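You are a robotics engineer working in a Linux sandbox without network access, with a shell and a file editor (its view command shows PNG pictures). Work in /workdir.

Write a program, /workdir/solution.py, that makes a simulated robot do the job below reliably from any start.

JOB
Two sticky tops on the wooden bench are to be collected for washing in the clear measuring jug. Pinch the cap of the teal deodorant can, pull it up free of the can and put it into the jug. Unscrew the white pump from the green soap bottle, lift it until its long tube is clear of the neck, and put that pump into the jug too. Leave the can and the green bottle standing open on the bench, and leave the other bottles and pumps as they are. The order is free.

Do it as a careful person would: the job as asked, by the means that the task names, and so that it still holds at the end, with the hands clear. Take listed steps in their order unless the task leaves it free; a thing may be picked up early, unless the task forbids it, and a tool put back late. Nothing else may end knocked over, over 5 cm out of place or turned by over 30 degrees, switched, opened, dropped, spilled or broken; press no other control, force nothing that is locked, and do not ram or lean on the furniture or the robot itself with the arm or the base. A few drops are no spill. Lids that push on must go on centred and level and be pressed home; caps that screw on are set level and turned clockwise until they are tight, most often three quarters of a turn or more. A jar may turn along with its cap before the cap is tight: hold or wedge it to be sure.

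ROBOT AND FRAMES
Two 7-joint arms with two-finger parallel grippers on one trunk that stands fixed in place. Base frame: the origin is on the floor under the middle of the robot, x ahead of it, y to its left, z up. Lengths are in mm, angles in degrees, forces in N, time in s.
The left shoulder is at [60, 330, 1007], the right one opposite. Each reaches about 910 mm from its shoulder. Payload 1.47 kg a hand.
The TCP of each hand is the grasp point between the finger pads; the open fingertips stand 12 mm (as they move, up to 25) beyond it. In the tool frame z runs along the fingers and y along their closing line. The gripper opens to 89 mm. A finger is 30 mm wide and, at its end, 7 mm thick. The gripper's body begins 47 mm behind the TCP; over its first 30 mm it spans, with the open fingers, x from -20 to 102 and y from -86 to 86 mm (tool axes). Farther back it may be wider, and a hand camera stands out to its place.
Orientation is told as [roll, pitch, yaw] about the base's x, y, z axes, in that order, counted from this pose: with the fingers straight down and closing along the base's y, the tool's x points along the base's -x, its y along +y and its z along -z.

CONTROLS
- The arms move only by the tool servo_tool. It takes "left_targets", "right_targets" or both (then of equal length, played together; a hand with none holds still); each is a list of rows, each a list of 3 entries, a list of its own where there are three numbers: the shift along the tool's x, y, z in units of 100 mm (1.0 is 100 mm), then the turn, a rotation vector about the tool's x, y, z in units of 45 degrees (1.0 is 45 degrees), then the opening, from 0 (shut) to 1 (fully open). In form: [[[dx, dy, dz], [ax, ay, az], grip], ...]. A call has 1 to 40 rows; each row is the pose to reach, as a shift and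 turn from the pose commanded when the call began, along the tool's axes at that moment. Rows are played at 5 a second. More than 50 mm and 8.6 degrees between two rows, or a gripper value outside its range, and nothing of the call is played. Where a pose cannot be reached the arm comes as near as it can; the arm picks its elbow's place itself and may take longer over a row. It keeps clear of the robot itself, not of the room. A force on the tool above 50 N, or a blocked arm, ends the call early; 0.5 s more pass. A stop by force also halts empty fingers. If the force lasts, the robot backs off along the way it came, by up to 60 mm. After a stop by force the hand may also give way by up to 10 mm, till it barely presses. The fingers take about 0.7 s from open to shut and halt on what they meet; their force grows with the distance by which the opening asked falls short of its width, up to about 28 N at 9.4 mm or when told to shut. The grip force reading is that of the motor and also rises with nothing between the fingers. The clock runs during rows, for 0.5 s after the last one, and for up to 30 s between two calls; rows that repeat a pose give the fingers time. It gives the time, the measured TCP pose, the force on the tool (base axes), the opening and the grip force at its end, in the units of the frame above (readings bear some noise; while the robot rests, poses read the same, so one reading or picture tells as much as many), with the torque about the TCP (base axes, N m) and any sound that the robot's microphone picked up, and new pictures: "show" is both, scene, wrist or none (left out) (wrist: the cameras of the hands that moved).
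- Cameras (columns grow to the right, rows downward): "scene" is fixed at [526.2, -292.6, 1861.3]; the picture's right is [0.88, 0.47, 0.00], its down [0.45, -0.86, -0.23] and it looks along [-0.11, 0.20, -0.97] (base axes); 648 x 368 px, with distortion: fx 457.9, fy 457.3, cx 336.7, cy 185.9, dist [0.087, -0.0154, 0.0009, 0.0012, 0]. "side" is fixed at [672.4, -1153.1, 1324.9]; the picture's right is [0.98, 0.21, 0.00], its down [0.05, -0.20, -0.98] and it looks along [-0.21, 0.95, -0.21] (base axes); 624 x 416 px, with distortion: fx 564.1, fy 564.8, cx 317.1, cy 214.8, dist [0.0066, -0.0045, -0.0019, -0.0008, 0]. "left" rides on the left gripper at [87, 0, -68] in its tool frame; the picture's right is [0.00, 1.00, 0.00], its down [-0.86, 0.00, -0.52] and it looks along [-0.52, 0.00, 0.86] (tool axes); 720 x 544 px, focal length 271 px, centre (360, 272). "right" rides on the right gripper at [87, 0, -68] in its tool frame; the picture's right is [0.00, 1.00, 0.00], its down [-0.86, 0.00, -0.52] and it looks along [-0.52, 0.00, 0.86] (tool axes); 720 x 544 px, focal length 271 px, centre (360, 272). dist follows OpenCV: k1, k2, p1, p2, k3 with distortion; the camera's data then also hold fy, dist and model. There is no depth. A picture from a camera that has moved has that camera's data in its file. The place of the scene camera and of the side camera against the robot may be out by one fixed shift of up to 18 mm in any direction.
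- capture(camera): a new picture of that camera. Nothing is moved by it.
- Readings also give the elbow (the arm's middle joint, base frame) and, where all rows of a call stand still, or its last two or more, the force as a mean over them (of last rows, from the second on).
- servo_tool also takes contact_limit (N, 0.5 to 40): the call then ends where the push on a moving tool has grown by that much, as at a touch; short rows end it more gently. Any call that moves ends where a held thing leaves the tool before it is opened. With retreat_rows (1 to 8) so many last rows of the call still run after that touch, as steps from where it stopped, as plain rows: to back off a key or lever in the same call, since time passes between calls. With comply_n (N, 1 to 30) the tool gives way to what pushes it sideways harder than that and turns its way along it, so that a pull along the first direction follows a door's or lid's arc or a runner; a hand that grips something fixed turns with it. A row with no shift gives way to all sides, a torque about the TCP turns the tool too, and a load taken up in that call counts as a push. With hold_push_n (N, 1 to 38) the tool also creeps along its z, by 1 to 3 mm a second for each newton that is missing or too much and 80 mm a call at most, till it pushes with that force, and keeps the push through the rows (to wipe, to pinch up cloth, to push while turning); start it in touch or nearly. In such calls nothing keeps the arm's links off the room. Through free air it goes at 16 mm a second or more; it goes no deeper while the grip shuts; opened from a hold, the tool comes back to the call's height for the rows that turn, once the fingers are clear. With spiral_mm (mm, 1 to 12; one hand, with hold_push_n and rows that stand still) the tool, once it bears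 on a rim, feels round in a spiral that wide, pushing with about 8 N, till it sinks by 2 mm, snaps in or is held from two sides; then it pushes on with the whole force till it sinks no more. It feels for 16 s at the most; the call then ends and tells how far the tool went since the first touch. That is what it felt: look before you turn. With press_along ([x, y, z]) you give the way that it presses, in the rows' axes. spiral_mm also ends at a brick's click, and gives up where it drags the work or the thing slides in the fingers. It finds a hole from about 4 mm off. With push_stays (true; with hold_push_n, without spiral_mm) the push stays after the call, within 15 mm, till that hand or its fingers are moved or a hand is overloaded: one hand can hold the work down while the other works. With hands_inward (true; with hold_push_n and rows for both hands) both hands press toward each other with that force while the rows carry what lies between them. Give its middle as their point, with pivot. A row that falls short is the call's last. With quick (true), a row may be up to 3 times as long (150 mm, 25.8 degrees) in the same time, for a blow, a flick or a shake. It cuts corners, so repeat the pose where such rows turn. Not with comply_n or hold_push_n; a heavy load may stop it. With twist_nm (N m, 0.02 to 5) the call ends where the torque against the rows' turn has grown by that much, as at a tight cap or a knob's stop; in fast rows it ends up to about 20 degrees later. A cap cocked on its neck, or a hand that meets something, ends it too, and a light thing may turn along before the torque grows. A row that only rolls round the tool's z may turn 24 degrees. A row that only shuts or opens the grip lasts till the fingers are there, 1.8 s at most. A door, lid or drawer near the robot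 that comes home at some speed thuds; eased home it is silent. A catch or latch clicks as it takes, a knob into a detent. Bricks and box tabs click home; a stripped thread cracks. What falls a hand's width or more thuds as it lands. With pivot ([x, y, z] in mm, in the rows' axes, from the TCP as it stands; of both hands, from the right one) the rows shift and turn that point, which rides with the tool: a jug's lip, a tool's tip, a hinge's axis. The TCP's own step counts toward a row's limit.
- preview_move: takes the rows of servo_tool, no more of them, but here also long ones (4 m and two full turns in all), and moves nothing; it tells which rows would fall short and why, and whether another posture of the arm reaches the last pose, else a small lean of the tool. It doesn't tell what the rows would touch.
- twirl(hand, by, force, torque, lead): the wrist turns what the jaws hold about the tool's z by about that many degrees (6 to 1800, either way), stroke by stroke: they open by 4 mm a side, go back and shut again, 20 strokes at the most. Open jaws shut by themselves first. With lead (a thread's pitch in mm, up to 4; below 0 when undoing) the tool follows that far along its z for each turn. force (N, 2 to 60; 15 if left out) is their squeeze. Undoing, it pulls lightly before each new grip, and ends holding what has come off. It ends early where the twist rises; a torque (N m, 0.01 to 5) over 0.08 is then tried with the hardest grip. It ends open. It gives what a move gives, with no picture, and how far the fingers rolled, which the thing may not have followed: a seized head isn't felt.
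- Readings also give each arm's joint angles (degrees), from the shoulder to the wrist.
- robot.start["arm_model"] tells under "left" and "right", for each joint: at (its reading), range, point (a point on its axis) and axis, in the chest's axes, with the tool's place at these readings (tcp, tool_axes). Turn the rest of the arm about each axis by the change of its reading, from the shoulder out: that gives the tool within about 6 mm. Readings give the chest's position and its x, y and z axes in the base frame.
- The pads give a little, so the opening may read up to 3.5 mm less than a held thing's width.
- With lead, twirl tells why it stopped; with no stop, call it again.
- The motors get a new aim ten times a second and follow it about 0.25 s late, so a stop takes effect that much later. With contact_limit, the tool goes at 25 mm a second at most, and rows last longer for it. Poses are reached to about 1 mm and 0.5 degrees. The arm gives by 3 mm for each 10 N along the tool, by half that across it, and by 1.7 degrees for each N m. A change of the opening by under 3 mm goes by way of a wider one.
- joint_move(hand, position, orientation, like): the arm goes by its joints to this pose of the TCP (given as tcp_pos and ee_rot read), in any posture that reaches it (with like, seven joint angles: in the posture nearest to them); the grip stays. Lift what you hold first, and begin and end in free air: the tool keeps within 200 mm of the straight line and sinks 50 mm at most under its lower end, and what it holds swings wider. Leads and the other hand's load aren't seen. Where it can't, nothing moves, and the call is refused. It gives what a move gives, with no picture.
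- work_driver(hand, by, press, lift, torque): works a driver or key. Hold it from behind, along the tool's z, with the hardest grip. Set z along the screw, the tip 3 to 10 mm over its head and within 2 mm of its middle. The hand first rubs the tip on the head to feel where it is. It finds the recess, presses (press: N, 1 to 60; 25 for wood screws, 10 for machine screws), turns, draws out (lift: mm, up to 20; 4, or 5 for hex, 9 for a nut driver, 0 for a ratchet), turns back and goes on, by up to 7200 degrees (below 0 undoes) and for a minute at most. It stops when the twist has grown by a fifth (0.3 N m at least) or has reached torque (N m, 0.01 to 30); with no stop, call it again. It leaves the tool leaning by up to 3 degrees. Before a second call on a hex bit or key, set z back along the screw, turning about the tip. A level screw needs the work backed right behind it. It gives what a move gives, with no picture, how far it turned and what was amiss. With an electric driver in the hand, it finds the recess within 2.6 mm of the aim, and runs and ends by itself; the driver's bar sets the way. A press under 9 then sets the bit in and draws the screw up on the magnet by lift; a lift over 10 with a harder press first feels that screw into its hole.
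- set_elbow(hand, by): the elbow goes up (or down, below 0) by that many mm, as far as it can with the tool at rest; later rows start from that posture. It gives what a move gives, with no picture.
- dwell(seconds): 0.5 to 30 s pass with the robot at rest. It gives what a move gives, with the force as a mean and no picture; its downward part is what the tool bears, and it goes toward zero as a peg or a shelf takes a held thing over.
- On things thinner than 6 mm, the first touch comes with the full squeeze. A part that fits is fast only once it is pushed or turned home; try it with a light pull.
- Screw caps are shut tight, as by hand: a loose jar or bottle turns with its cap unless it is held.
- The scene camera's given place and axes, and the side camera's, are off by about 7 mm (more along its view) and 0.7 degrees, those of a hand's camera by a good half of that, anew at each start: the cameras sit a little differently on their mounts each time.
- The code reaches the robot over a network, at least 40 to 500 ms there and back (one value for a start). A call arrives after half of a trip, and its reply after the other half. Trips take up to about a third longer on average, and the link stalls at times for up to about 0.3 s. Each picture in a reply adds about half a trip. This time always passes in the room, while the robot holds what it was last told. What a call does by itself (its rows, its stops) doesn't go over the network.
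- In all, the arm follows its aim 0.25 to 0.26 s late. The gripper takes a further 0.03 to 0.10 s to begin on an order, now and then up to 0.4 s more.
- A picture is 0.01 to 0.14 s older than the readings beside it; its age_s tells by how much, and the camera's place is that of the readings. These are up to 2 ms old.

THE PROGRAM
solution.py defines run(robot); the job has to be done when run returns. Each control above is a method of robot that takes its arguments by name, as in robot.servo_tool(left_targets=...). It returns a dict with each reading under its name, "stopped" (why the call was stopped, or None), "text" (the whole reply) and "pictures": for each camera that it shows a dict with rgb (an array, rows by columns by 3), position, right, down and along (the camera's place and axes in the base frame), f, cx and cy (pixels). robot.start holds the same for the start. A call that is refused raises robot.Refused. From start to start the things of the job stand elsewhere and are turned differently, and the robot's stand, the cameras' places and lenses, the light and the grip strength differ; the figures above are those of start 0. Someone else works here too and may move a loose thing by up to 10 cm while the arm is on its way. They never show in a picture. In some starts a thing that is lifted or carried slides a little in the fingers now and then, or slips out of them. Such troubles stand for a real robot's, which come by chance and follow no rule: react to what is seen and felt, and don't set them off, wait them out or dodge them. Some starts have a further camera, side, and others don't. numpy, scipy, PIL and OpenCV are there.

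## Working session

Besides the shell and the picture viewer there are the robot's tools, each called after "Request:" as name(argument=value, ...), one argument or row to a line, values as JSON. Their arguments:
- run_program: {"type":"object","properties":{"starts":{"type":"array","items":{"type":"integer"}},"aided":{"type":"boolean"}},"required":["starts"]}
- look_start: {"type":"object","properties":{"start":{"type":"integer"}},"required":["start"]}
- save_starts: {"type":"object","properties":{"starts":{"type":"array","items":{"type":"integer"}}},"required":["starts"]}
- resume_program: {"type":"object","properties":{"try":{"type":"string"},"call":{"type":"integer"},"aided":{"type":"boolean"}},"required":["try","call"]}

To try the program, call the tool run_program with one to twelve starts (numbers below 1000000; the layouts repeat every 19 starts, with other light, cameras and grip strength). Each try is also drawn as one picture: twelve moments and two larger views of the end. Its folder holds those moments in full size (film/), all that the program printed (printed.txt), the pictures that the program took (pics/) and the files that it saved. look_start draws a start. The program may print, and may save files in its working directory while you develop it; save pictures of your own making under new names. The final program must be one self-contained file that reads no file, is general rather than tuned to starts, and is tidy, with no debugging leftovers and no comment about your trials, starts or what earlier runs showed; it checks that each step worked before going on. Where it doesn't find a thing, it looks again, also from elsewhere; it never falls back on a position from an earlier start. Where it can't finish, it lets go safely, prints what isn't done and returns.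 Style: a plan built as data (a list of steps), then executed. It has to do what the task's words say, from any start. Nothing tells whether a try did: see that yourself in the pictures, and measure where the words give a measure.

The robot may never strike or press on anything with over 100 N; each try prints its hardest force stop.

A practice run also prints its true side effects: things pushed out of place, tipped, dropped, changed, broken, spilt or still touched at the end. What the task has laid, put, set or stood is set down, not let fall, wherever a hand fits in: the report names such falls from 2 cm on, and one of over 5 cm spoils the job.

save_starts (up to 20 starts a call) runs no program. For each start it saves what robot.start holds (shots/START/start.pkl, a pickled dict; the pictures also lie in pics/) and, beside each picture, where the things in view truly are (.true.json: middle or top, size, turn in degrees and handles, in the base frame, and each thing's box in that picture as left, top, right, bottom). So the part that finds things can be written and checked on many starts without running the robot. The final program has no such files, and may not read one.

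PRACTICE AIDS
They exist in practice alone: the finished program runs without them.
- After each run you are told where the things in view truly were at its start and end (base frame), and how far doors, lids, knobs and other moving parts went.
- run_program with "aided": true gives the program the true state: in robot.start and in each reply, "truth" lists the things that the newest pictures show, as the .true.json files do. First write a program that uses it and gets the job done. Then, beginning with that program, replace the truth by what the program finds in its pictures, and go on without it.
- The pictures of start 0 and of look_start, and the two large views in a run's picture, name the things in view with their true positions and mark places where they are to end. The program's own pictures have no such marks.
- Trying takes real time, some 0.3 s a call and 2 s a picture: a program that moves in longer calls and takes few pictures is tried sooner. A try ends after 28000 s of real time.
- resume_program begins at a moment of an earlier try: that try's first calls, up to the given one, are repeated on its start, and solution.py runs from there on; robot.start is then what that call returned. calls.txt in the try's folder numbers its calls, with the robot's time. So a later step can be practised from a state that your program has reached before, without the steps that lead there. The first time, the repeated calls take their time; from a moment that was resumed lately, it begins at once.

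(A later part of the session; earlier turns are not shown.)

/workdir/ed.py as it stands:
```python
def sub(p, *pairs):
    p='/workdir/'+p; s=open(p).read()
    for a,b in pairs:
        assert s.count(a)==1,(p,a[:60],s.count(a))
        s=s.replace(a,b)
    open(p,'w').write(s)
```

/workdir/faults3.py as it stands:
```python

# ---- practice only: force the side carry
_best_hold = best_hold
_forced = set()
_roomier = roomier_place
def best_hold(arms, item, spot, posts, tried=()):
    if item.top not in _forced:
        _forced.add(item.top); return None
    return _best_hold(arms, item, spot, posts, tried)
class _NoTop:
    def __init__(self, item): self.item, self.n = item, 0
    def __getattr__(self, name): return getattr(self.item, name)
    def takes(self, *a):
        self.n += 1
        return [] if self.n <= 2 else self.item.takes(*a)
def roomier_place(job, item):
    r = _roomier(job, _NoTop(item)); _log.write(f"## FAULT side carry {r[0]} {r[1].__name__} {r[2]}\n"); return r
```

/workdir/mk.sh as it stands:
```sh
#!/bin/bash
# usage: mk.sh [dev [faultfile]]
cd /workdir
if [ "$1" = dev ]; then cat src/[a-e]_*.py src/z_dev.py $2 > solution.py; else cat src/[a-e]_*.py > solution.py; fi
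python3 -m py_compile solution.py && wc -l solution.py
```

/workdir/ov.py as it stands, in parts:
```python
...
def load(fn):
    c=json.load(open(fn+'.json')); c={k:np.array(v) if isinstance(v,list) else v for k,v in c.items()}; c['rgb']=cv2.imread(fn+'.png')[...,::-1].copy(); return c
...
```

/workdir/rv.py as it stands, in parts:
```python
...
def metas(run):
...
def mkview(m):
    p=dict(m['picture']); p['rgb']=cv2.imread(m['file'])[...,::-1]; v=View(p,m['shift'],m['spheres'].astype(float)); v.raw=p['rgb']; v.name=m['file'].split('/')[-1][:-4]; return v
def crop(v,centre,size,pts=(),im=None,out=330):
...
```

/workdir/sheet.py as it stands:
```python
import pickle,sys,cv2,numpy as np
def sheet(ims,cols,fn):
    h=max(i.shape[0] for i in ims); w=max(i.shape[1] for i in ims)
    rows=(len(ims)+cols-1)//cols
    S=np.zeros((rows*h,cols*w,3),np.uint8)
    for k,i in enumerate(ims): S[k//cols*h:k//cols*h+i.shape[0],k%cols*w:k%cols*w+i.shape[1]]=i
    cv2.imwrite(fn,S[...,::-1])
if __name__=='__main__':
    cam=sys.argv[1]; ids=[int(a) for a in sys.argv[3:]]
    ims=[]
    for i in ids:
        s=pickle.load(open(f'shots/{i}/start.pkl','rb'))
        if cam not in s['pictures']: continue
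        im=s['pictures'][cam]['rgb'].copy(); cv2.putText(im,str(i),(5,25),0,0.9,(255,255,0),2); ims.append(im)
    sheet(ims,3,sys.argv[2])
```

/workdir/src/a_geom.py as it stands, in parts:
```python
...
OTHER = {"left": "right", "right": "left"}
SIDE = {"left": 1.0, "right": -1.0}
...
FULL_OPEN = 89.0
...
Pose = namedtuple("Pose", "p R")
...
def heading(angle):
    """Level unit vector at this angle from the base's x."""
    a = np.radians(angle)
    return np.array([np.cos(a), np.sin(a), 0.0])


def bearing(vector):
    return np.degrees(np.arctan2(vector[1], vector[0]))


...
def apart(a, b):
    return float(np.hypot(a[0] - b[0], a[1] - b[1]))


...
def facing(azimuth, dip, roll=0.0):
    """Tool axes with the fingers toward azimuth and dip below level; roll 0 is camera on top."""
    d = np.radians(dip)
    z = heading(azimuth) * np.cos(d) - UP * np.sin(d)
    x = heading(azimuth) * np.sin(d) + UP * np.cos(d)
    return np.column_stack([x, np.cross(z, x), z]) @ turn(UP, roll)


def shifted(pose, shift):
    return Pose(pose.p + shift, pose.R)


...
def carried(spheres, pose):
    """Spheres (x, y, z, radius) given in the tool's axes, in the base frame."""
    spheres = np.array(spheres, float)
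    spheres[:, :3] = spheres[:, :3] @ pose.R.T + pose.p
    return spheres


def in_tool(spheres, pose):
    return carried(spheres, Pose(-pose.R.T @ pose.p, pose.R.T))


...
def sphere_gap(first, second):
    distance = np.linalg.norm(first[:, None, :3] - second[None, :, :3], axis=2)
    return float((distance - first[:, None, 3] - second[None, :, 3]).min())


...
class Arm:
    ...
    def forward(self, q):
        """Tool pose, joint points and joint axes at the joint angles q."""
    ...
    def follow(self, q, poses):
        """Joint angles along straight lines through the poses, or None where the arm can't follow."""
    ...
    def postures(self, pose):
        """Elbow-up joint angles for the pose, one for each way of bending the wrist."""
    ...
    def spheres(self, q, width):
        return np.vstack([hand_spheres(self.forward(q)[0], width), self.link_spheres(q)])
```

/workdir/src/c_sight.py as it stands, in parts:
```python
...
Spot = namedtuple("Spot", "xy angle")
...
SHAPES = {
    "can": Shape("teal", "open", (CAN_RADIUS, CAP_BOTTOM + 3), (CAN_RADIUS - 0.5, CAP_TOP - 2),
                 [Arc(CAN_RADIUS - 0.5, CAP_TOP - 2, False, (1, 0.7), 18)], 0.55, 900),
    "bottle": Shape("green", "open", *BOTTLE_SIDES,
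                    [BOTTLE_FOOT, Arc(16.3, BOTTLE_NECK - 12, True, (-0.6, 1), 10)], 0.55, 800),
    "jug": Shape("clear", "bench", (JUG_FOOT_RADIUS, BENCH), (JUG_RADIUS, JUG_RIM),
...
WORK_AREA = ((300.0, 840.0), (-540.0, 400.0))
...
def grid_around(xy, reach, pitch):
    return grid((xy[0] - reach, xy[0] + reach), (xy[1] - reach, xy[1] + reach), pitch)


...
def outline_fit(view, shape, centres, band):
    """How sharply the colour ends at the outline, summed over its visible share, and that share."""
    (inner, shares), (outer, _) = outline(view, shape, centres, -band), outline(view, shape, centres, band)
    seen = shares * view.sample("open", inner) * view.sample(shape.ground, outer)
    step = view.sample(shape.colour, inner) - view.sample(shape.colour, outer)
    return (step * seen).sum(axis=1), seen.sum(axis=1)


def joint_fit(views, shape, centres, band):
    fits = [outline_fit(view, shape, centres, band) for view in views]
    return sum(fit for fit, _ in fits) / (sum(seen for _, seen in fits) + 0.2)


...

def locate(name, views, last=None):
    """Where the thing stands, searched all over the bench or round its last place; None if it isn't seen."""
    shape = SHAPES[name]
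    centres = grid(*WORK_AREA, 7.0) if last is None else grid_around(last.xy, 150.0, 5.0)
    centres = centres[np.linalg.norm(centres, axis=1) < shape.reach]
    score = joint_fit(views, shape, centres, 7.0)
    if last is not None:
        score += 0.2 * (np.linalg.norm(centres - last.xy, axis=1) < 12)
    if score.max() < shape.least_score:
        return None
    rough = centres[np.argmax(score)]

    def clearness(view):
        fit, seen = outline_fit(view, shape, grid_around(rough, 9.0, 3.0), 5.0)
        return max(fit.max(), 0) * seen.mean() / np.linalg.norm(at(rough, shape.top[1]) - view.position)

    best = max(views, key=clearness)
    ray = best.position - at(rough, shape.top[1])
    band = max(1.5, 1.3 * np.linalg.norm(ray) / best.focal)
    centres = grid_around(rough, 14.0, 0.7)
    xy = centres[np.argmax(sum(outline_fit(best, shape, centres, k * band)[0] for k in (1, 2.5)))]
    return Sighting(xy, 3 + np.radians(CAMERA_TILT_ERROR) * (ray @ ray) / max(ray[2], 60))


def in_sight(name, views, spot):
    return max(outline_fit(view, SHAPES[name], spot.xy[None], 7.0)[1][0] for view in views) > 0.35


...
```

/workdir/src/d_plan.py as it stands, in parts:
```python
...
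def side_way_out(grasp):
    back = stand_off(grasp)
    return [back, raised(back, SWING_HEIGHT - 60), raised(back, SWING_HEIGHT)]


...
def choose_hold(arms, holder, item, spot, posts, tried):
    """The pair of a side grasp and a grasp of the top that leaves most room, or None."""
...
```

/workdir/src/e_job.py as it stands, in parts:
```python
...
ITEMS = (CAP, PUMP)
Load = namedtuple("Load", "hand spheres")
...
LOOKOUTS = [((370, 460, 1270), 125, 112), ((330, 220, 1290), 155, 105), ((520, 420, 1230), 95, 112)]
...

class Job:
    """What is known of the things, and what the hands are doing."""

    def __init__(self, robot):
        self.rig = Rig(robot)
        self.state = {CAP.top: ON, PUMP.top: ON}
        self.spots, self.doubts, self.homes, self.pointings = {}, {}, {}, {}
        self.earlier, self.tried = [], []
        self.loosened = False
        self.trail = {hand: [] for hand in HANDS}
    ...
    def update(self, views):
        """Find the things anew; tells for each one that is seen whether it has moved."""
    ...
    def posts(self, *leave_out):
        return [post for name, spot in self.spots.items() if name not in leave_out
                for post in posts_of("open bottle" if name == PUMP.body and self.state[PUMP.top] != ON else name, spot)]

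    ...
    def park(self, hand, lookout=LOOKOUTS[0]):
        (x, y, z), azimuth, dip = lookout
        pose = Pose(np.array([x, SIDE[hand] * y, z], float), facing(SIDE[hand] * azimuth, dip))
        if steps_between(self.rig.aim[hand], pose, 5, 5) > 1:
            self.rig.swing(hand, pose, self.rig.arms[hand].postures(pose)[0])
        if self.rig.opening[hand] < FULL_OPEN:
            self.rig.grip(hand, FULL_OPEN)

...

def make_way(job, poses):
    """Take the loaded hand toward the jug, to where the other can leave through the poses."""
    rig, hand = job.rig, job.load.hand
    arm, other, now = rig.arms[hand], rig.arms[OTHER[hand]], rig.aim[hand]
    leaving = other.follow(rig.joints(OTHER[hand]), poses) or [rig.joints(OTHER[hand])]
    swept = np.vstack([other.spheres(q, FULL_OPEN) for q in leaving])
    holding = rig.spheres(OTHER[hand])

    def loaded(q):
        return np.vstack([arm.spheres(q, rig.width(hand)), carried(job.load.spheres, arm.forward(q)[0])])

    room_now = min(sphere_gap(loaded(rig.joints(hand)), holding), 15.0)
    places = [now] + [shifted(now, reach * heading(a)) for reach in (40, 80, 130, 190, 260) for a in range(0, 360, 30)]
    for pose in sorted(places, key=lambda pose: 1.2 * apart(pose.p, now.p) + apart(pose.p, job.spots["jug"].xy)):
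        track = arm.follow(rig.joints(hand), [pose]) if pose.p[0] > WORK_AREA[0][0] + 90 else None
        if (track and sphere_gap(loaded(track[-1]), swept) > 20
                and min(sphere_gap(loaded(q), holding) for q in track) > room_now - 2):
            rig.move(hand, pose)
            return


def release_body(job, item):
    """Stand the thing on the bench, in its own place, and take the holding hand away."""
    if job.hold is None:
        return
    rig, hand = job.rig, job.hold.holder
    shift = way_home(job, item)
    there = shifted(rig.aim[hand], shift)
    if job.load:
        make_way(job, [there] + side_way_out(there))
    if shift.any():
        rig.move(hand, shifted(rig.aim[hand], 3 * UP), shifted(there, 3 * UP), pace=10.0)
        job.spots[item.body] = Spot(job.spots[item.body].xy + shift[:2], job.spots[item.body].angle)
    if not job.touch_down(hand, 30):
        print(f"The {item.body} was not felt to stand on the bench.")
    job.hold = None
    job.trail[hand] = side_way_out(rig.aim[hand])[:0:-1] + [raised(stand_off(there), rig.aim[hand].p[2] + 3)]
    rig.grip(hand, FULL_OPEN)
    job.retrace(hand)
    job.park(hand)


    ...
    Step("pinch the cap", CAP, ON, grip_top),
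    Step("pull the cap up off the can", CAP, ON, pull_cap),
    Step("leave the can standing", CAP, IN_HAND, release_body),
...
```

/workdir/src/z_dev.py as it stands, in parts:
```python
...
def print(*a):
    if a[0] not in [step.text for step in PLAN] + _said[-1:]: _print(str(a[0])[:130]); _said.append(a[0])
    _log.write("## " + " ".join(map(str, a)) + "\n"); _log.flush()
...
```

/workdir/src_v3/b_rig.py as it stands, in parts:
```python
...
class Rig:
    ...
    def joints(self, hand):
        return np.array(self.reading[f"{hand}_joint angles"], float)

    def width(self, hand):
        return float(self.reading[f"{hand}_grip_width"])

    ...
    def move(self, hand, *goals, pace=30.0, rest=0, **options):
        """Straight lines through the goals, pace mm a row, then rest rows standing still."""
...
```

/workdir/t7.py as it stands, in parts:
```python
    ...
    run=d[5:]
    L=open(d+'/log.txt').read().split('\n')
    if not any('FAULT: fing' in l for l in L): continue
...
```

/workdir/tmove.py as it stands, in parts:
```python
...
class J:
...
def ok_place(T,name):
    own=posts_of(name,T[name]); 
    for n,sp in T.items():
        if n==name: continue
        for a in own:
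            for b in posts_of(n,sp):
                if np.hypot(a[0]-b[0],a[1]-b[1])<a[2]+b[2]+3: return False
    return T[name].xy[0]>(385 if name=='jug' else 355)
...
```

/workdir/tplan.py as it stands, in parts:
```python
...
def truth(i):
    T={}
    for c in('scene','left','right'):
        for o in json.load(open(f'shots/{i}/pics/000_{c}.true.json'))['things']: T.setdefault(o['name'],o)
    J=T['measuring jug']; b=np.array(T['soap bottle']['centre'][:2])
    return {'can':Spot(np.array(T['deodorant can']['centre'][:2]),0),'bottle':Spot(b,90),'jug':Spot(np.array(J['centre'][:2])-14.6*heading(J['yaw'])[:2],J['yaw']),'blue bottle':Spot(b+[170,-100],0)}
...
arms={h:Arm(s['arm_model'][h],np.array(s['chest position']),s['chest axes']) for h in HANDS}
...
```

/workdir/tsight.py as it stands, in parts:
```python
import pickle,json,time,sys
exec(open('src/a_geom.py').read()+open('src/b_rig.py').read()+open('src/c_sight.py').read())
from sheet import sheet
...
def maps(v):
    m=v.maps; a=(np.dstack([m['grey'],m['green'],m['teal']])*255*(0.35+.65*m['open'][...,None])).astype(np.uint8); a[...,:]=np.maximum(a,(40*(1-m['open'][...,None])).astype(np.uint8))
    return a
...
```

```bash
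cd /workdir && python3 - <<'E'
from ed import sub
s=open('src/e_job.py').read()
a=s.index('def make_way'); b=s.index('def release_body')
s=s[:a]+'''def make_way(job, poses):
    """Take the loaded hand to where the other can leave through the poses, and if possible go on to its lookout."""
    rig, hand, holder = job.rig, job.load.hand, job.hold.holder
    arm, other, now = rig.arms[hand], rig.arms[holder], rig.aim[hand]
    leaving = other.follow(rig.joints(holder), poses) or [rig.joints(holder)]
    homeward = np.linspace(leaving[-1], other.postures(lookout_pose(holder, LOOKOUTS[0]))[0], 10)
    sweeps = [np.vstack([other.spheres(q, FULL_OPEN) for q in track]) for track in (leaving, homeward)]
    holding = rig.spheres(holder)

    def loaded(q):
        return np.vstack([arm.spheres(q, rig.width(hand)), carried(job.load.spheres, arm.forward(q)[0])])

    def clear_of_sweeps(pose):
        track = arm.follow(rig.joints(hand), [pose]) if pose.p[0] > WORK_AREA[0][0] + 90 else None
        if not track or min(sphere_gap(loaded(q), holding) for q in track) < room_now - 2:
            return [False, False]
        return [sphere_gap(loaded(track[-1]), swept) > 20 for swept in sweeps]

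    room_now = min(sphere_gap(loaded(rig.joints(hand)), holding), 15.0)
    places = [now] + [shifted(now, reach * heading(a)) for reach in (40, 80, 130, 190, 260) for a in range(0, 360, 30)]
    places.sort(key=lambda pose: 1.2 * apart(pose.p, now.p) + apart(pose.p, job.spots["jug"].xy))
    rig.move(hand, max(places, key=clear_of_sweeps))


'''+s[b:]
open('src/e_job.py','w').write(s)
sub('src/e_job.py',
('''        (x, y, z), azimuth, dip = lookout
        pose = Pose(np.array([x, SIDE[hand] * y, z], float), facing(SIDE[hand] * azimuth, dip))
''','''        pose = lookout_pose(hand, lookout)
'''),
('''class Job:
''','''def lookout_pose(hand, lookout):
    (x, y, z), azimuth, dip = lookout
    return Pose(np.array([x, SIDE[hand] * y, z], float), facing(SIDE[hand] * azimuth, dip))


class Job:
'''))
E
cat > t8.py <<'E'
from tmove import *
import builtins
def wcase(a):
    i,k,force=a; rng=np.random.default_rng(k); T=truth(i)
    if k:
        while True:
            T=truth(i); name=['jug','can','bottle'][k%3]; T[name]=Spot(T[name].xy+rng.uniform(30,100)*heading(rng.uniform(0,360))[:2],T[name].angle)
            if ok_place(T,name): break
    out=[]
    for item in ITEMS:
        j=J(T,item); P=j.posts(item.body); sp=T[item.body]
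        h=choose_hold(arms,force,item,sp,P,()) if force else best_hold(arms,item,sp,P)
        if not h: out.append('-'); continue
        top=OTHER[h.holder]; q={h.holder:arms[h.holder].follow(h.body.q_high,h.body.way_out[::-1]+[h.body.grasp])[-1],top:h.top.q_high}
        w={h.holder:item.body_width,top:item.top_width}; got=[]
        j.rig=types.SimpleNamespace(arms=arms,aim={top:h.top.way_out[-1]},joints=q.get,width=w.get,spheres=lambda hand:arms[hand].spheres(q[hand],w[hand]),move=lambda hand,p:got.append(p))
        j.hold=h; j.load=Load(top,in_tool(item.spheres(sp),h.top.grasp)); res=[]
        def mx(places,key=None,*a,**kw):
            if key is None or not callable(key): return builtins.max(places,key,*a) if key is not None else builtins.max(places)
            b=builtins.max(places,key=key)
            if key.__name__=='clear_of_sweeps': res.append(key(b))
            return b
        tplan.max=mx; tplan.make_way(j,[h.body.grasp]+side_way_out(h.body.grasp)); del tplan.max
        d=got[0].p-h.top.way_out[-1].p
        out.append(f'{h.holder[0]}{"".join("nY"[int(x)] for x in res[0])}'+(f'{np.linalg.norm(d):.0f}@{bearing(d):.0f}' if not k else ''))
    return out
if __name__=='__main__':
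    import collections
    with Pool(2) as p:
        for force in (None,'left'): print(force,*[f'{i}:'+'/'.join(r) for i,r in enumerate(p.map(wcase,[(i,0,force) for i in range(19)],1))])
        R=p.map(wcase,[(k%19,k,None) for k in range(1,115)],1)
        print([dict(collections.Counter(r[j] for r in R)) for j in (0,1)])
E
OMP_NUM_THREADS=1 timeout 550 python3 t8.py
cat > t4.py <<'E'
from rv import *
M={m['n']:m for m in metas('018_start13')}
V=[mkview(M[n]) for n in (71,72)]
ims=[crop(v,[500,180,900],170,[[500,180,900]],out=300) for v in V]+[crop(v,[500,180,900],170,im=v.maps['green']*.7+.3*v.maps['open'],out=300) for v in V]
cv2.imwrite('v/t4.png',np.hstack(ims)[...,::-1])
C=grid_around(np.array([500,180.]),12,4); S=SHAPES['bottle']
print([(outline_fit(v,S,C,7.)[0].max().round(2),outline_fit(v,S,C,7.)[1].mean().round(2)) for v in V],joint_fit(V,S,C,7.).max())
E
python3 t4.py
```

```text
None 0:rYY0@0/rYY40@60 1:rYY40@60/rYY40@60 2:rYY130@60/rYY80@30 3:rYY0@0/rYY40@30 4:rYY0@0/rYY80@30 5:rYY0@0/rYY80@30 6:rYY0@0/- 7:rYY40@60/rYY80@0 8:rYY0@0/rYY80@30 9:rYY0@0/rYY80@120 10:rYY0@0/rYY40@30 11:rYY0@0/rYY80@0 12:rYY0@0/rYY80@0 13:rYY40@90/rYY40@30 14:rYY0@0/rYY40@30 15:rYY0@0/rYY80@0 16:rYY0@0/rYY80@0 17:-/rYY40@30 18:rYY40@60/rYY80@0
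left 0:-/- 1:lYY0@0/- 2:lYY80@-30/- 3:lYY40@-30/- 4:lYY40@-150/- 5:lYY40@30/- 6:lYY190@-90/- 7:lYY80@-30/- 8:-/- 9:-/- 10:lYY130@30/- 11:lYY40@0/- 12:lYY0@0/- 13:lYY0@0/- 14:lYY190@-90/- 15:lYY40@30/- 16:lYY40@-30/- 17:-/- 18:-/-
[{'rYY': 96, 'lYY': 3, '-': 15}, {'rYY': 101, '-': 13}]
[(np.float64(0.66), np.float64(0.81)), (np.float64(0.07), np.float64(1.0))] 0.32380038742022055
```

View /workdir/v/t4.png

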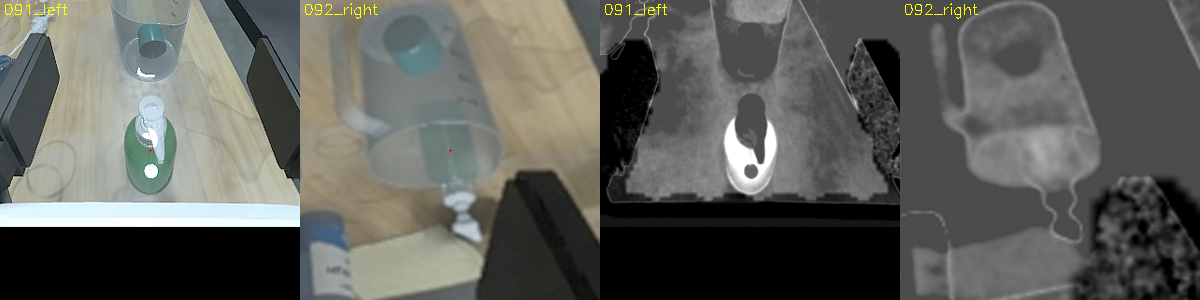

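```bash
cd /workdir && python3 - <<'E'
from ed import sub
sub('src/c_sight.py',
('''    if last is not None:
        score += 0.2 * (np.linalg.norm(centres - last.xy, axis=1) < 12)
''','''    if last is not None:
        unmoved = 0.2 * (np.linalg.norm(centres - last.xy, axis=1) < 12)
        if (score + unmoved).max() < shape.least_score:
            # Another thing may hide it from one camera.
            score = np.max([joint_fit([view], shape, centres, 7.0) for view in views], axis=0) - 0.1
        score += unmoved
'''))
E
cat > t9.py <<'E'
from rv import *
import re,collections
new=locate
src=open('src_v3/c_sight.py').read(); a=src.index('def locate'); b=src.index('def in_sight'); exec(src[a:b].replace('def locate','def old'))
cnt=collections.Counter(); errs=collections.defaultdict(list)
for d in sorted(glob.glob('runs/015_*'))+['runs/018_start13']:
    M=[m for m in metas(d[5:]) if m['n']>0]; L=open(d+'/log.txt').read().split('\n'); V={m['n']:m for m in M}; last={}
    for k,l in enumerate(L):
        if 'SEEN' not in l: continue
        seen={m[1]:Spot(np.array([float(m[2]),float(m[3])]),0) for m in re.finditer(r'(?:SEEN |; )([a-z ]+) (\S+),(\S+) ',l)}
        if k>2 and 'capture' in L[k-1] and 'capture' in L[k-2]:
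            W=None
            for name in last:
                if name in seen or (name=='can' and any('pull the cap' in x for x in L[:k])): continue
                W=W or [mkview(V[int(L[k-j].split()[0])]) for j in (2,1)]
                if in_sight(name,W,last[name]):
                    s=new(name,W,last[name]); cnt[name,s is not None]+=1
                    if s: errs[name].append((round(apart(s.xy,last[name].xy)),round(s.doubt)))
        last.update(seen)
print(cnt)
for n,e in errs.items(): print(n,sorted(e)[::-1][:14])
E
python3 t9.py
```

```text
Counter({('bottle', False): 17, ('blue bottle', True): 5, ('bottle', True): 3, ('blue bottle', False): 1})
blue bottle [(30, 12), (29, 6), (24, 13), (24, 13), (17, 11)]
bottle [(2, 9), (2, 5), (0, 5)]
```

```bash
cd /workdir && sed -i 's/for view in views\], axis=0) - 0.1$/for view in views], axis=0) - 0.2/' src/c_sight.py && python3 t9.py && ./mk.sh dev faults3.py
```

```text
Counter({('bottle', False): 17, ('blue bottle', False): 6, ('bottle', True): 3})
bottle [(2, 9), (2, 5), (0, 5)]
1552 solution.py
```

Request:
run_program(
  starts=[3,13,7,14],
  aided=true,
)

```text
start 3: the program ran to its end; ended at 277 s after 170 calls; force stops 0; side effects: none; picture: runs/019_start3/film.png
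truly, at the start (base frame, mm): deodorant can middle [696.0, -231.0, 927.0], turned -125.0 degrees; lid middle [696.0, -231.0, 994.0], turned -125.0 degrees; measuring jug middle [502.0, 32.0, 922.0], turned 64.0 degrees; soap bottle middle [500.0, 180.0, 906.0], turned 90.0 degrees; soap pump middle [500.0, 180.0, 915.0], turned 90.0 degrees; soap pump head middle [500.0, 187.0, 990.0], slid to -0.0 (shut 0.0, open 12.0); soap bottle middle [670.0, 80.0, 906.0], turned -90.0 degrees
truly, at the end (base frame, mm): deodorant can middle [725.0, -230.0, 927.0], turned -125.0 degrees; lid middle [480.0, 4.0, 875.0], turned -109.0 degrees; measuring jug middle [502.0, 32.0, 922.0], turned 64.0 degrees; soap bottle middle [530.0, 181.0, 906.0], turned 91.0 degrees; soap pump middle [501.0, 23.0, 897.0], turned 47.0 degrees
truly, parts that move: soap pump head slides from 0 (shut) to 12 (open) mm: -0 at the start, -0 to -0 on the way, -0 at the end; pump sleeve turns from 0 (shut) to 360 (open) degrees: 0 at the start, 0 to 0 on the way, 0 at the end; pump sleeve turns from 0 (shut) to 360 (open) degrees: -0 at the start, -0 to -0 on the way, -0 at the end; pump sleeve turns from 0 (shut) to 360 (open) degrees: 0 at the start, 0 to 0 on the way, 0 at the end; pump sleeve turns from 0 (shut) to 360 (open) degrees: -0 at the start, -0 to -0 on the way, -0 at the end; pump sleeve turns from 0 (shut) to 360 (open) degrees: 0 at the start, 0 to 0 on the way, 0 at the end; pump sleeve turns from 0 (shut) to 360 (open) degrees: 0 at the start, 0 to 0 on the way, 0 at the end
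Done: the cap is in the jug.
Done: the pump is in the jug.

start 13: the program ran to its end; ended at 276 s after 156 calls; force stops 0; side effects: none; picture: runs/019_start13/film.png
truly, at the start (base frame, mm): deodorant can middle [420.0, -392.0, 927.0], turned 55.0 degrees; lid middle [420.0, -392.0, 994.0], turned 55.0 degrees; measuring jug middle [477.0, 5.0, 922.0], turned -65.0 degrees; soap bottle middle [500.0, 180.0, 906.0], turned 90.0 degrees; soap pump middle [500.0, 180.0, 915.0], turned 90.0 degrees; soap pump head middle [500.0, 187.0, 990.0], slid to -0.0 (shut 0.0, open 12.0)
truly, at the end (base frame, mm): deodorant can middle [451.0, -393.0, 927.0], turned 54.0 degrees; lid middle [486.0, 7.0, 878.0], turned -4.0 degrees; measuring jug middle [477.0, 5.0, 922.0], turned -65.0 degrees; soap bottle middle [500.0, 179.0, 906.0], turned 89.0 degrees; soap pump middle [466.0, 2.0, 899.0], turned 104.0 degrees
truly, parts that move: soap pump head slides from 0 (shut) to 12 (open) mm: -0 at the start, -0 to -0 on the way, -0 at the end; pump sleeve turns from 0 (shut) to 360 (open) degrees: 0 at the start, -0.6 to 0 on the way, -0.6 at the end; second drawer chest drawer slides from 0 (shut) to 575 (open) mm: 0 at the start, 0 to 0 on the way, 0 at the end; pump sleeve turns from 0 (shut) to 360 (open) degrees: 0 at the start, 0 to 0 on the way, 0 at the end; pump sleeve turns from 0 (shut) to 360 (open) degrees: -0 at the start, -0 to -0 on the way, -0 at the end; pump sleeve turns from 0 (shut) to 360 (open) degrees: 0 at the start, 0 to 0 on the way, 0 at the end
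Setback: the bottle is not seen where it stood.
Done: the cap is in the jug.
Done: the pump is in the jug.

start 7: the program ran to its end; ended at 258 s after 164 calls; force stops 0; side effects: none; picture: runs/019_start7/film.png
truly, at the start (base frame, mm): deodorant can middle [390.0, -227.0, 927.0], turned 27.0 degrees; lid middle [390.0, -227.0, 994.0], turned 27.0 degrees; measuring jug middle [430.0, -87.0, 922.0], turned 160.0 degrees; soap bottle middle [500.0, 130.0, 906.0], turned 90.0 degrees; soap pump middle [500.0, 130.0, 915.0], turned 90.0 degrees; soap pump head middle [500.0, 137.0, 990.0], slid to -0.0 (shut 0.0, open 12.0)
truly, at the end (base frame, mm): deodorant can middle [420.0, -226.0, 927.0], turned 27.0 degrees; lid middle [443.0, -70.0, 875.0], turned 10.0 degrees; measuring jug middle [430.0, -87.0, 922.0], turned 160.0 degrees; soap bottle middle [531.0, 131.0, 906.0], turned 90.0 degrees; soap pump middle [446.0, -99.0, 897.0], turned -94.0 degrees
truly, parts that move: soap pump head slides from 0 (shut) to 12 (open) mm: -0 at the start, -0 to -0 on the way, -0 at the end; pump sleeve turns from 0 (shut) to 360 (open) degrees: 0 at the start, 0 to 0 on the way, 0 at the end; pump sleeve turns from 0 (shut) to 360 (open) degrees: 0 at the start, 0 to 0 on the way, 0 at the end; pump sleeve turns from 0 (shut) to 360 (open) degrees: -0 at the start, -0 to -0 on the way, -0 at the end; pump sleeve turns from 0 (shut) to 360 (open) degrees: 0 at the start, 0 to 0 on the way, 0 at the end; pump sleeve turns from 0 (shut) to 360 (open) degrees: 0 at the start, 0 to 0 on the way, 0 at the end
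Done: the cap is in the jug.
Done: the pump is in the jug.

start 14: the program ran to its end; ended at 296 s after 176 calls; force stops 0; side effects: none; picture: runs/019_start14/film.png
truly, at the start (base frame, mm): deodorant can middle [582.0, -186.0, 927.0], turned 29.0 degrees; lid middle [582.0, -186.0, 994.0], turned 29.0 degrees; measuring jug middle [414.0, -8.0, 922.0], turned 121.0 degrees; soap bottle middle [500.0, 180.0, 906.0], turned 90.0 degrees; soap pump middle [500.0, 180.0, 915.0], turned 90.0 degrees; soap pump head middle [500.0, 187.0, 990.0], slid to -0.0 (shut 0.0, open 12.0)
truly, at the end (base frame, mm): deodorant can middle [611.0, -184.0, 927.0], turned 30.0 degrees; lid middle [407.0, -3.0, 875.0], turned 51.0 degrees; measuring jug middle [414.0, -8.0, 922.0], turned 121.0 degrees; soap bottle middle [532.0, 179.0, 906.0], turned 91.0 degrees; soap pump middle [420.0, -43.0, 907.0], turned 88.0 degrees
truly, parts that move: soap pump head slides from 0 (shut) to 12 (open) mm: -0 at the start, -0 to -0 on the way, -0 at the end; pump sleeve turns from 0 (shut) to 360 (open) degrees: -0 at the start, -0 to -0 on the way, 0 at the end
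Done: the cap is in the jug.
Done: the pump is in the jug.
```

```bash
cd /workdir && grep -B9 'not seen where' runs/019_start13/log.txt | sed 's/ M [^ ]* / /; s/servo //' | cut -c1-110; cat > t4.py <<'E'
from rv import *
L=open('runs/019_start13/log.txt').read().split('\n'); k=[i for i,l in enumerate(L) if 'not seen where' in l][0]
M={m['n']:m for m in metas('019_start13')}
V=[mkview(M[int(L[k-j].split()[0])]) for j in (3,2)]
ims=[crop(v,[500,180,900],170,[[500,180,900]],out=300) for v in V]+[crop(v,[500,180,900],170,im=v.maps['green'],out=300) for v in V]
cv2.imwrite('v/t4.png',np.hstack(ims)[...,::-1])
C=grid_around(np.array([500,180.]),12,4); S=SHAPES['bottle']
print([(outline_fit(v,S,C,7.)[0].max().round(2),outline_fit(v,S,C,7.)[1].mean().round(2)) for v in V],joint_fit(V,S,C,7.).max())
# the bench's own greenness in all stored runs
out=[]
for d in sorted(glob.glob('runs/01[4-9]_*')):
    for m in metas(d[5:])[2:4]:
        v=mkview(m); t=v.rgb.sum(axis=2)+12; r,g,b=np.moveaxis(v.rgb,2,0)/t; on=v.maps['bench']>.5
        out.append(np.median((g-np.maximum(r,b))[on]))
print(np.percentile(out,[0,10,50,90,97,100]).round(3).tolist())
E
python3 t4.py
```

```text
      SEEN bottle 501.6,178.9 87; jug 470.0,17.7 -63; blue bottle 669.5,80.5 -180
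## make room to hold the bottle
68 capture left
69 capture right
## FAULT side carry [21.21320344 21.21320344  0.        ] close_on_body left
70 t127 joint l p 512.1,238.7,1134.8 r -2,86,78 F 0.7,0.0,0.6 w 88.9 q -18,14,-2,104,72,115,-123 | 0,1,0 w 88.
71 capture left
72 capture right
      SEEN jug 470.0,17.7 -63; blue bottle 669.5,80.5 -180
## Setback: the bottle is not seen where it stood.
[(np.float64(0.6), np.float64(0.76)), (np.float64(0.06), np.float64(1.0))] 0.30470017356457196
[-0.093, -0.073, -0.06, -0.042, -0.031, -0.006]
```

View /workdir/v/t4.png

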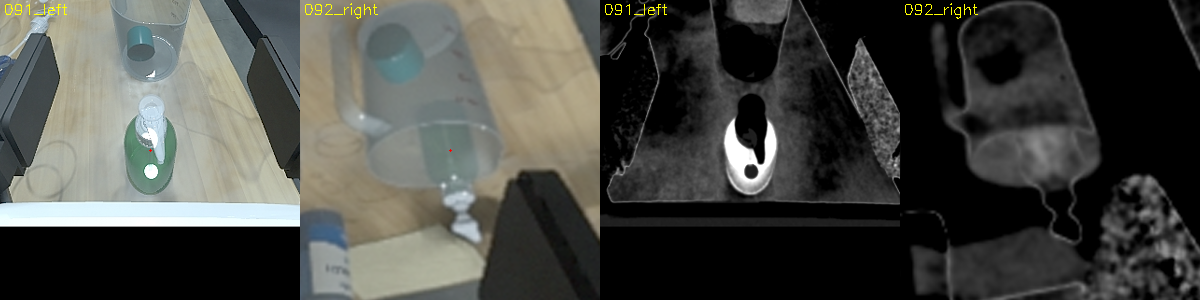

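```bash
cd /workdir; ls; cat mk.sh; wc -l src/*.py; awk 'length>120{print FILENAME": "FNR}' src/[a-e]_*.py
```

```text
__pycache__
ed.py
ev.sh
exp.py
faults.py
faults2.py
faults3.py
kin.py
lg.sh
lib0.py
mk.sh
ov.py
pics
pulls.py
pv.py
runs
rv.py
sheet.py
shots
solution.py
src
src_v1
src_v2
src_v3
start0
t2.py
t3.py
t4.py
t5.py
t6.py
t7.py
t8.py
t9.py
tdrop.py
tmove.py
tplan.py
tsight.py
tviews.py
v
#!/bin/bash
# usage: mk.sh [dev [faultfile]]
cd /workdir
if [ "$1" = dev ]; then cat src/[a-e]_*.py src/z_dev.py $2 > solution.py; else cat src/[a-e]_*.py > solution.py; fi
python3 -m py_compile solution.py && wc -l solution.py
  243 src/a_geom.py
   99 src/b_rig.py
  271 src/c_sight.py
  231 src/d_plan.py
  624 src/e_job.py
   67 src/z_dev.py
 1535 total
```

```bash
cd /workdir; cat src/a_geom.py src/b_rig.py
```

```text
"""Collect the deodorant cap and the soap pump in the measuring jug.

One hand holds the can or the bottle on the bench from the side while the other takes
the top off and lowers it into the jug. Things are found with the two hand cameras, and
every hold is chosen with a sphere model of the arms. Lengths in mm, angles in degrees.
"""
from collections import namedtuple
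from itertools import islice

import cv2
import numpy as np
from scipy.spatial.transform import Rotation

HANDS = ("left", "right")
OTHER = {"left": "right", "right": "left"}
SIDE = {"left": 1.0, "right": -1.0}
UP = np.array([0.0, 0.0, 1.0])
FULL_OPEN = 89.0

# Sizes of the things; heights are in the base frame.
BENCH = 850.0
CLUTTER_TOP = BENCH + 34
JUG_RIM, JUG_FLOOR, JUG_RADIUS, JUG_FOOT_RADIUS = BENCH + 145, BENCH + 4, 58.0, 49.0
CAP_BOTTOM, CAP_TOP, CAN_RADIUS = BENCH + 123, BENCH + 166, 24.0
BOTTLE_SHOULDER, BOTTLE_NECK, BOTTLE_RADIUS = BENCH + 76, BENCH + 111, 29.0
PUMP_TOP, COLLAR_WIDTH, NOZZLE_REACH = BENCH + 147, 32.0, 45.0
COLLAR_GRIP = BENCH + 125
TUBE_BELOW_TCP = 118.0
THREAD_LEAD = 4.0

Pose = namedtuple("Pose", "p R")


class Setback(Exception):
    """A step did not give what it should have."""


# ---------------------------------------------------------------- geometry

TOOL_DOWN = np.diag([-1.0, 1.0, -1.0])


def heading(angle):
    """Level unit vector at this angle from the base's x."""
    a = np.radians(angle)
    return np.array([np.cos(a), np.sin(a), 0.0])


def bearing(vector):
    return np.degrees(np.arctan2(vector[1], vector[0]))


def wrap(angle):
    return (angle + 180.0) % 360.0 - 180.0


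def at(xy, z):
    return np.array([xy[0], xy[1], z], float)


def apart(a, b):
    return float(np.hypot(a[0] - b[0], a[1] - b[1]))


def turn(axis, angle):
    """Rotation matrix about a unit axis."""
    x, y, z = axis
    k = np.array([[0, -z, y], [z, 0, -x], [-y, x, 0]])
    a = np.radians(angle)
    return np.eye(3) + np.sin(a) * k + (1 - np.cos(a)) * (k @ k)


def turn_between(first, second):
    """Rotation vector from one orientation to another, in the axes of the first."""
    return Rotation.from_matrix(first.T @ second).as_rotvec(degrees=True)


def facing(azimuth, dip, roll=0.0):
    """Tool axes with the fingers toward azimuth and dip below level; roll 0 is camera on top."""
    d = np.radians(dip)
    z = heading(azimuth) * np.cos(d) - UP * np.sin(d)
    x = heading(azimuth) * np.sin(d) + UP * np.cos(d)
    return np.column_stack([x, np.cross(z, x), z]) @ turn(UP, roll)


def shifted(pose, shift):
    return Pose(pose.p + shift, pose.R)


def raised(pose, height):
    return Pose(at(pose.p, height), pose.R)


def drawn_back(pose):
    """The pose with the fingers drawn off what they held."""
    return shifted(pose, -45 * pose.R[:, 2])


def between(first, second, share):
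    spin = Rotation.from_rotvec(share * turn_between(first.R, second.R), degrees=True)
    return Pose(first.p + share * (second.p - first.p), first.R @ spin.as_matrix())


def steps_between(first, second, length, angle):
    return int(max(1, np.ceil(np.linalg.norm(second.p - first.p) / length),
                   np.ceil(np.linalg.norm(turn_between(first.R, second.R)) / angle)))


def untried(pose, tried):
    return all(steps_between(pose, old, 25, 14) > 1 for old in tried)


# ---------------------------------------------------------------- model of the robot

def carried(spheres, pose):
    """Spheres (x, y, z, radius) given in the tool's axes, in the base frame."""
    spheres = np.array(spheres, float)
    spheres[:, :3] = spheres[:, :3] @ pose.R.T + pose.p
    return spheres


def in_tool(spheres, pose):
    return carried(spheres, Pose(-pose.R.T @ pose.p, pose.R.T))


def hand_spheres(pose, width):
    """Spheres that cover fingers, linkage, body, camera and wrist."""
    tip = 25 - 13 * (width / FULL_OPEN) ** 3
    rows = [(0, 0, -70, 25), (0, 0, -132, 44), (0, 0, -165, 50), (0, 0, -203, 45), (0, 0, -240, 48),
            (-35, 0, -95, 23), (95, 0, -83, 22), (74, 0, -102, 11), (56, 0, -118, 11)]
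    rows += [(12, y, -51, 11) for y in range(-30, 31, 12)]
    for s in (-1, 1):
        rows += [(x, s * (width / 2 + 5), tip - back, 9) for x in (-7, 7) for back in (8, 22, 36)]
        rows += [(0, s * (width / 2 + 8), tip - 48, 14), (0, s * (width * 0.41 + 26), tip - 62, 14),
                 (0, s * (width * 0.32 + 44), tip - 76, 15), (0, s * 50, -76, 15),
                 (0, s * 28, -70, 25), (0, s * 16, -100, 37)]
    return carried(rows, pose)


def chain(points, radius, count):
    """Spheres along a broken line."""
    share = np.linspace(0, 1, count)[:, None]
    centres = np.vstack([a + share * (b - a) for a, b in zip(points, points[1:])])
    return np.column_stack([centres, np.full(len(centres), radius)])


def sphere_gap(first, second):
    distance = np.linalg.norm(first[:, None, :3] - second[None, :, :3], axis=2)
    return float((distance - first[:, None, 3] - second[None, :, 3]).min())


def post_gap(spheres, posts):
    """Least room between spheres and upright cylinders (x, y, radius, top)."""
    if not len(posts):
        return np.inf
    posts = np.asarray(posts, float)
    out = np.linalg.norm(spheres[:, None, :2] - posts[None, :, :2], axis=2) - posts[:, 2]
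    above = spheres[:, None, 2] - posts[:, 3]
    distance = np.where((out > 0) & (above > 0), np.hypot(out, above), np.maximum(out, above))
    return float((distance - spheres[:, None, 3]).min())


def lowest(spheres):
    return float((spheres[:, 2] - spheres[:, 3]).min())


class Arm:
    """Kinematics of one arm, from the model that the robot gives at the start."""
    LIMIT_MARGIN = 6.0
    LEAST_ELBOW_BEND = 36.0

    def __init__(self, model, chest, chest_axes):
        axes = np.array(chest_axes, float)
        self.zero = np.array(model["at"], float)
        self.low, self.high = (np.array(model["range"], float) + [self.LIMIT_MARGIN, -self.LIMIT_MARGIN]).T
        self.low[3] = self.LEAST_ELBOW_BEND
        self.points = np.array(model["point"]) @ axes + chest
        self.axes = np.array(model["axis"]) @ axes
        self.axes /= np.linalg.norm(self.axes, axis=1)[:, None]
        self.tool = Pose(np.array(model["tcp"]) @ axes + chest, (np.array(model["tool_axes"]) @ axes).T)
        self.shoulder = self.points[0]
        self.other_shoulder = (self.shoulder[0], -self.shoulder[1], 125.0, self.shoulder[2])

    def forward(self, q):
        """Tool pose, joint points and joint axes at the joint angles q."""
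        rot, shift = np.eye(3), np.zeros(3)
        points, axes = np.empty((7, 3)), np.empty((7, 3))
        for i in range(7):
            points[i], axes[i] = rot @ self.points[i] + shift, rot @ self.axes[i]
            rot = rot @ turn(self.axes[i], q[i] - self.zero[i])
            shift = points[i] - rot @ self.points[i]
        return Pose(rot @ self.tool.p + shift, rot @ self.tool.R), points, axes

    def solve(self, pose, q):
        """Joint angles near q that give the pose, or None."""
        q = np.array(q, float)
        for _ in range(35):
            now, points, axes = self.forward(q)
            error = np.r_[(pose.p - now.p) / 300, np.radians(now.R @ turn_between(now.R, pose.R))]
            if np.linalg.norm(error) < 2e-3:
                return q
            jacobian = np.vstack([np.cross(axes, now.p - points).T / 300, axes.T])
            step = np.degrees(jacobian.T @ np.linalg.solve(jacobian @ jacobian.T + 1e-3 * np.eye(6), error))
            q = np.clip(q + step * min(1.0, 25 / np.abs(step).max()), self.low, self.high)
        return None

    def follow(self, q, poses):
        """Joint angles along straight lines through the poses, or None where the arm can't follow."""
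        track = [np.array(q, float)]
        last = self.forward(q)[0]
        for pose in poses:
            count = steps_between(last, pose, 60, 20)
            for k in range(1, count + 1):
                q = self.solve(between(last, pose, k / count), track[-1])
                if q is None or np.abs(q - track[-1]).max() > 40:
                    return None
                track.append(q)
            last = pose
        return track

    def postures(self, pose):
        """Elbow-up joint angles for the pose, one for each way of bending the wrist."""
        wrist = pose.p - 247 * pose.R[:, 2]
        swing = self.axes[0][2] * bearing(wrist - self.shoulder)
        level = abs(pose.R[2, 2]) < 0.5
        wrists = ([(-100, 90, 140), (100, 90, -140), (0, -40, 0)] if level
                  else [(0, 70, 0), (0, 70, 120), (0, 70, -120)])
        found = []
        for seed in wrists:
            q = self.solve(pose, [swing, 25, 0, 100, *seed])
            if q is not None and all(np.abs(q - known).max() > 30 for known in found):
                found.append(q)
        return found

    def link_spheres(self, q):
        _, points, axes = self.forward(q)
        elbow, wrist = points[3], points[5]
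        bend = wrist + axes[4] * np.dot(elbow - wrist, axes[4])
        return np.vstack([chain([points[0], elbow], 62, 6), chain([bend, wrist], 56, 8), [[*wrist, 66]]])

    def spheres(self, q, width):
        return np.vstack([hand_spheres(self.forward(q)[0], width), self.link_spheres(q)])


# ---------------------------------------------------------------- moving the robot

class Rig:
    """The robot with its latest readings and the poses last commanded."""

    def __init__(self, robot):
        self.robot = robot
        self.reading = dict(robot.start)
        self.arms = {hand: Arm(robot.start["arm_model"][hand], np.array(robot.start["chest position"]),
                               robot.start["chest axes"]) for hand in HANDS}
        self.aim = {hand: self.pose(hand) for hand in HANDS}
        self.opening = {hand: FULL_OPEN for hand in HANDS}

    def call(self, control, **arguments):
        try:
            reply = getattr(self.robot, control)(**arguments)
        except self.robot.Refused as refusal:
            raise Setback(f"{control} was refused ({refusal})") from None
        self.reading.update(reply)
        return reply

    def pose(self, hand):
        rot = Rotation.from_euler("xyz", self.reading[f"{hand}_ee_rot"], degrees=True).as_matrix()
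        return Pose(np.array(self.reading[f"{hand}_tcp_pos"], float), rot @ TOOL_DOWN)

    def joints(self, hand):
        return np.array(self.reading[f"{hand}_joint angles"], float)

    def width(self, hand):
        return float(self.reading[f"{hand}_grip_width"])

    def force(self, hand):
        return np.array(self.reading[f"{hand}_contact_force"], float)

    def spheres(self, hand):
        return np.vstack([hand_spheres(self.pose(hand), self.width(hand)),
                          self.arms[hand].link_spheres(self.joints(hand))])

    def grips(self, hand, width, slack=5.0):
        return self.opening[hand] == 0 and abs(self.width(hand) - width) < slack

    def play(self, hand, poses, **options):
        """Play poses as rows; True if the hand got to the last one."""
        for first in range(0, len(poses), 40):
            start, part = self.aim[hand], poses[first:first + 40]
            rows = [[(start.R.T @ (pose.p - start.p) / 100).tolist(),
                     (turn_between(start.R, pose.R) / 45).tolist(), self.opening[hand] / FULL_OPEN]
                    for pose in part]
            reply = self.call("servo_tool", **{f"{hand}_targets": rows}, **options)
            now = self.pose(hand)
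            if reply["stopped"] or steps_between(now, part[-1], 7, 4) > 1:
                self.aim[hand] = now
                return False
            self.aim[hand] = part[-1]
        return True

    def move(self, hand, *goals, pace=30.0, rest=0, **options):
        """Straight lines through the goals, pace mm a row, then rest rows standing still."""
        poses, last = [], self.aim[hand]
        for goal in goals:
            count = steps_between(last, goal, pace, 7.5)
            poses += [between(last, goal, k / count) for k in range(1, count + 1)]
            last = goal
        return self.play(hand, poses + [last] * rest, **options)

    def reach(self, hand, *goals, **options):
        if not self.move(hand, *goals, **options):
            raise Setback(f"the {hand} hand was stopped on its way ({self.reading['stopped'] or 'fell short'})")

    def shift(self, hand, shift, **options):
        return self.move(hand, shifted(self.aim[hand], shift), **options)

    def roll(self, hand, angle, rise=0.0, pace=20.0, rest=0):
        """Roll about the tool's z, anticlockwise as seen from behind the hand."""
        start, count = self.aim[hand], int(max(1, np.ceil(abs(angle) / pace)))
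        poses = [Pose(start.p + UP * rise * k / count, start.R @ turn(UP, -angle * k / count))
                 for k in range(1, count + 1)]
        return self.play(hand, poses + poses[-1:] * rest)

    def grip(self, hand, opening):
        self.opening[hand] = float(opening)
        self.play(hand, [self.aim[hand]] * 4)

    def swing(self, hand, pose, q, tries=4):
        """Go by the joints to the pose, in the posture q; the robot's search for a way may take several goes."""
        angles = Rotation.from_matrix(pose.R @ TOOL_DOWN).as_euler("xyz", degrees=True)
        try:
            reply = self.call("joint_move", hand=hand, position=pose.p.tolist(), orientation=angles.tolist(),
                              like=[float(a) for a in q])
        except Setback:
            if tries == 1:
                raise
            self.shift(hand, 15 * UP)
            return self.swing(hand, pose, q, tries - 1)
        if reply["stopped"] or steps_between(self.pose(hand), pose, 7, 4) > 1:
            self.aim[hand] = self.pose(hand)
            raise Setback(f"the {hand} arm did not get to its new posture ({reply['stopped']})")
        self.aim[hand] = pose
```

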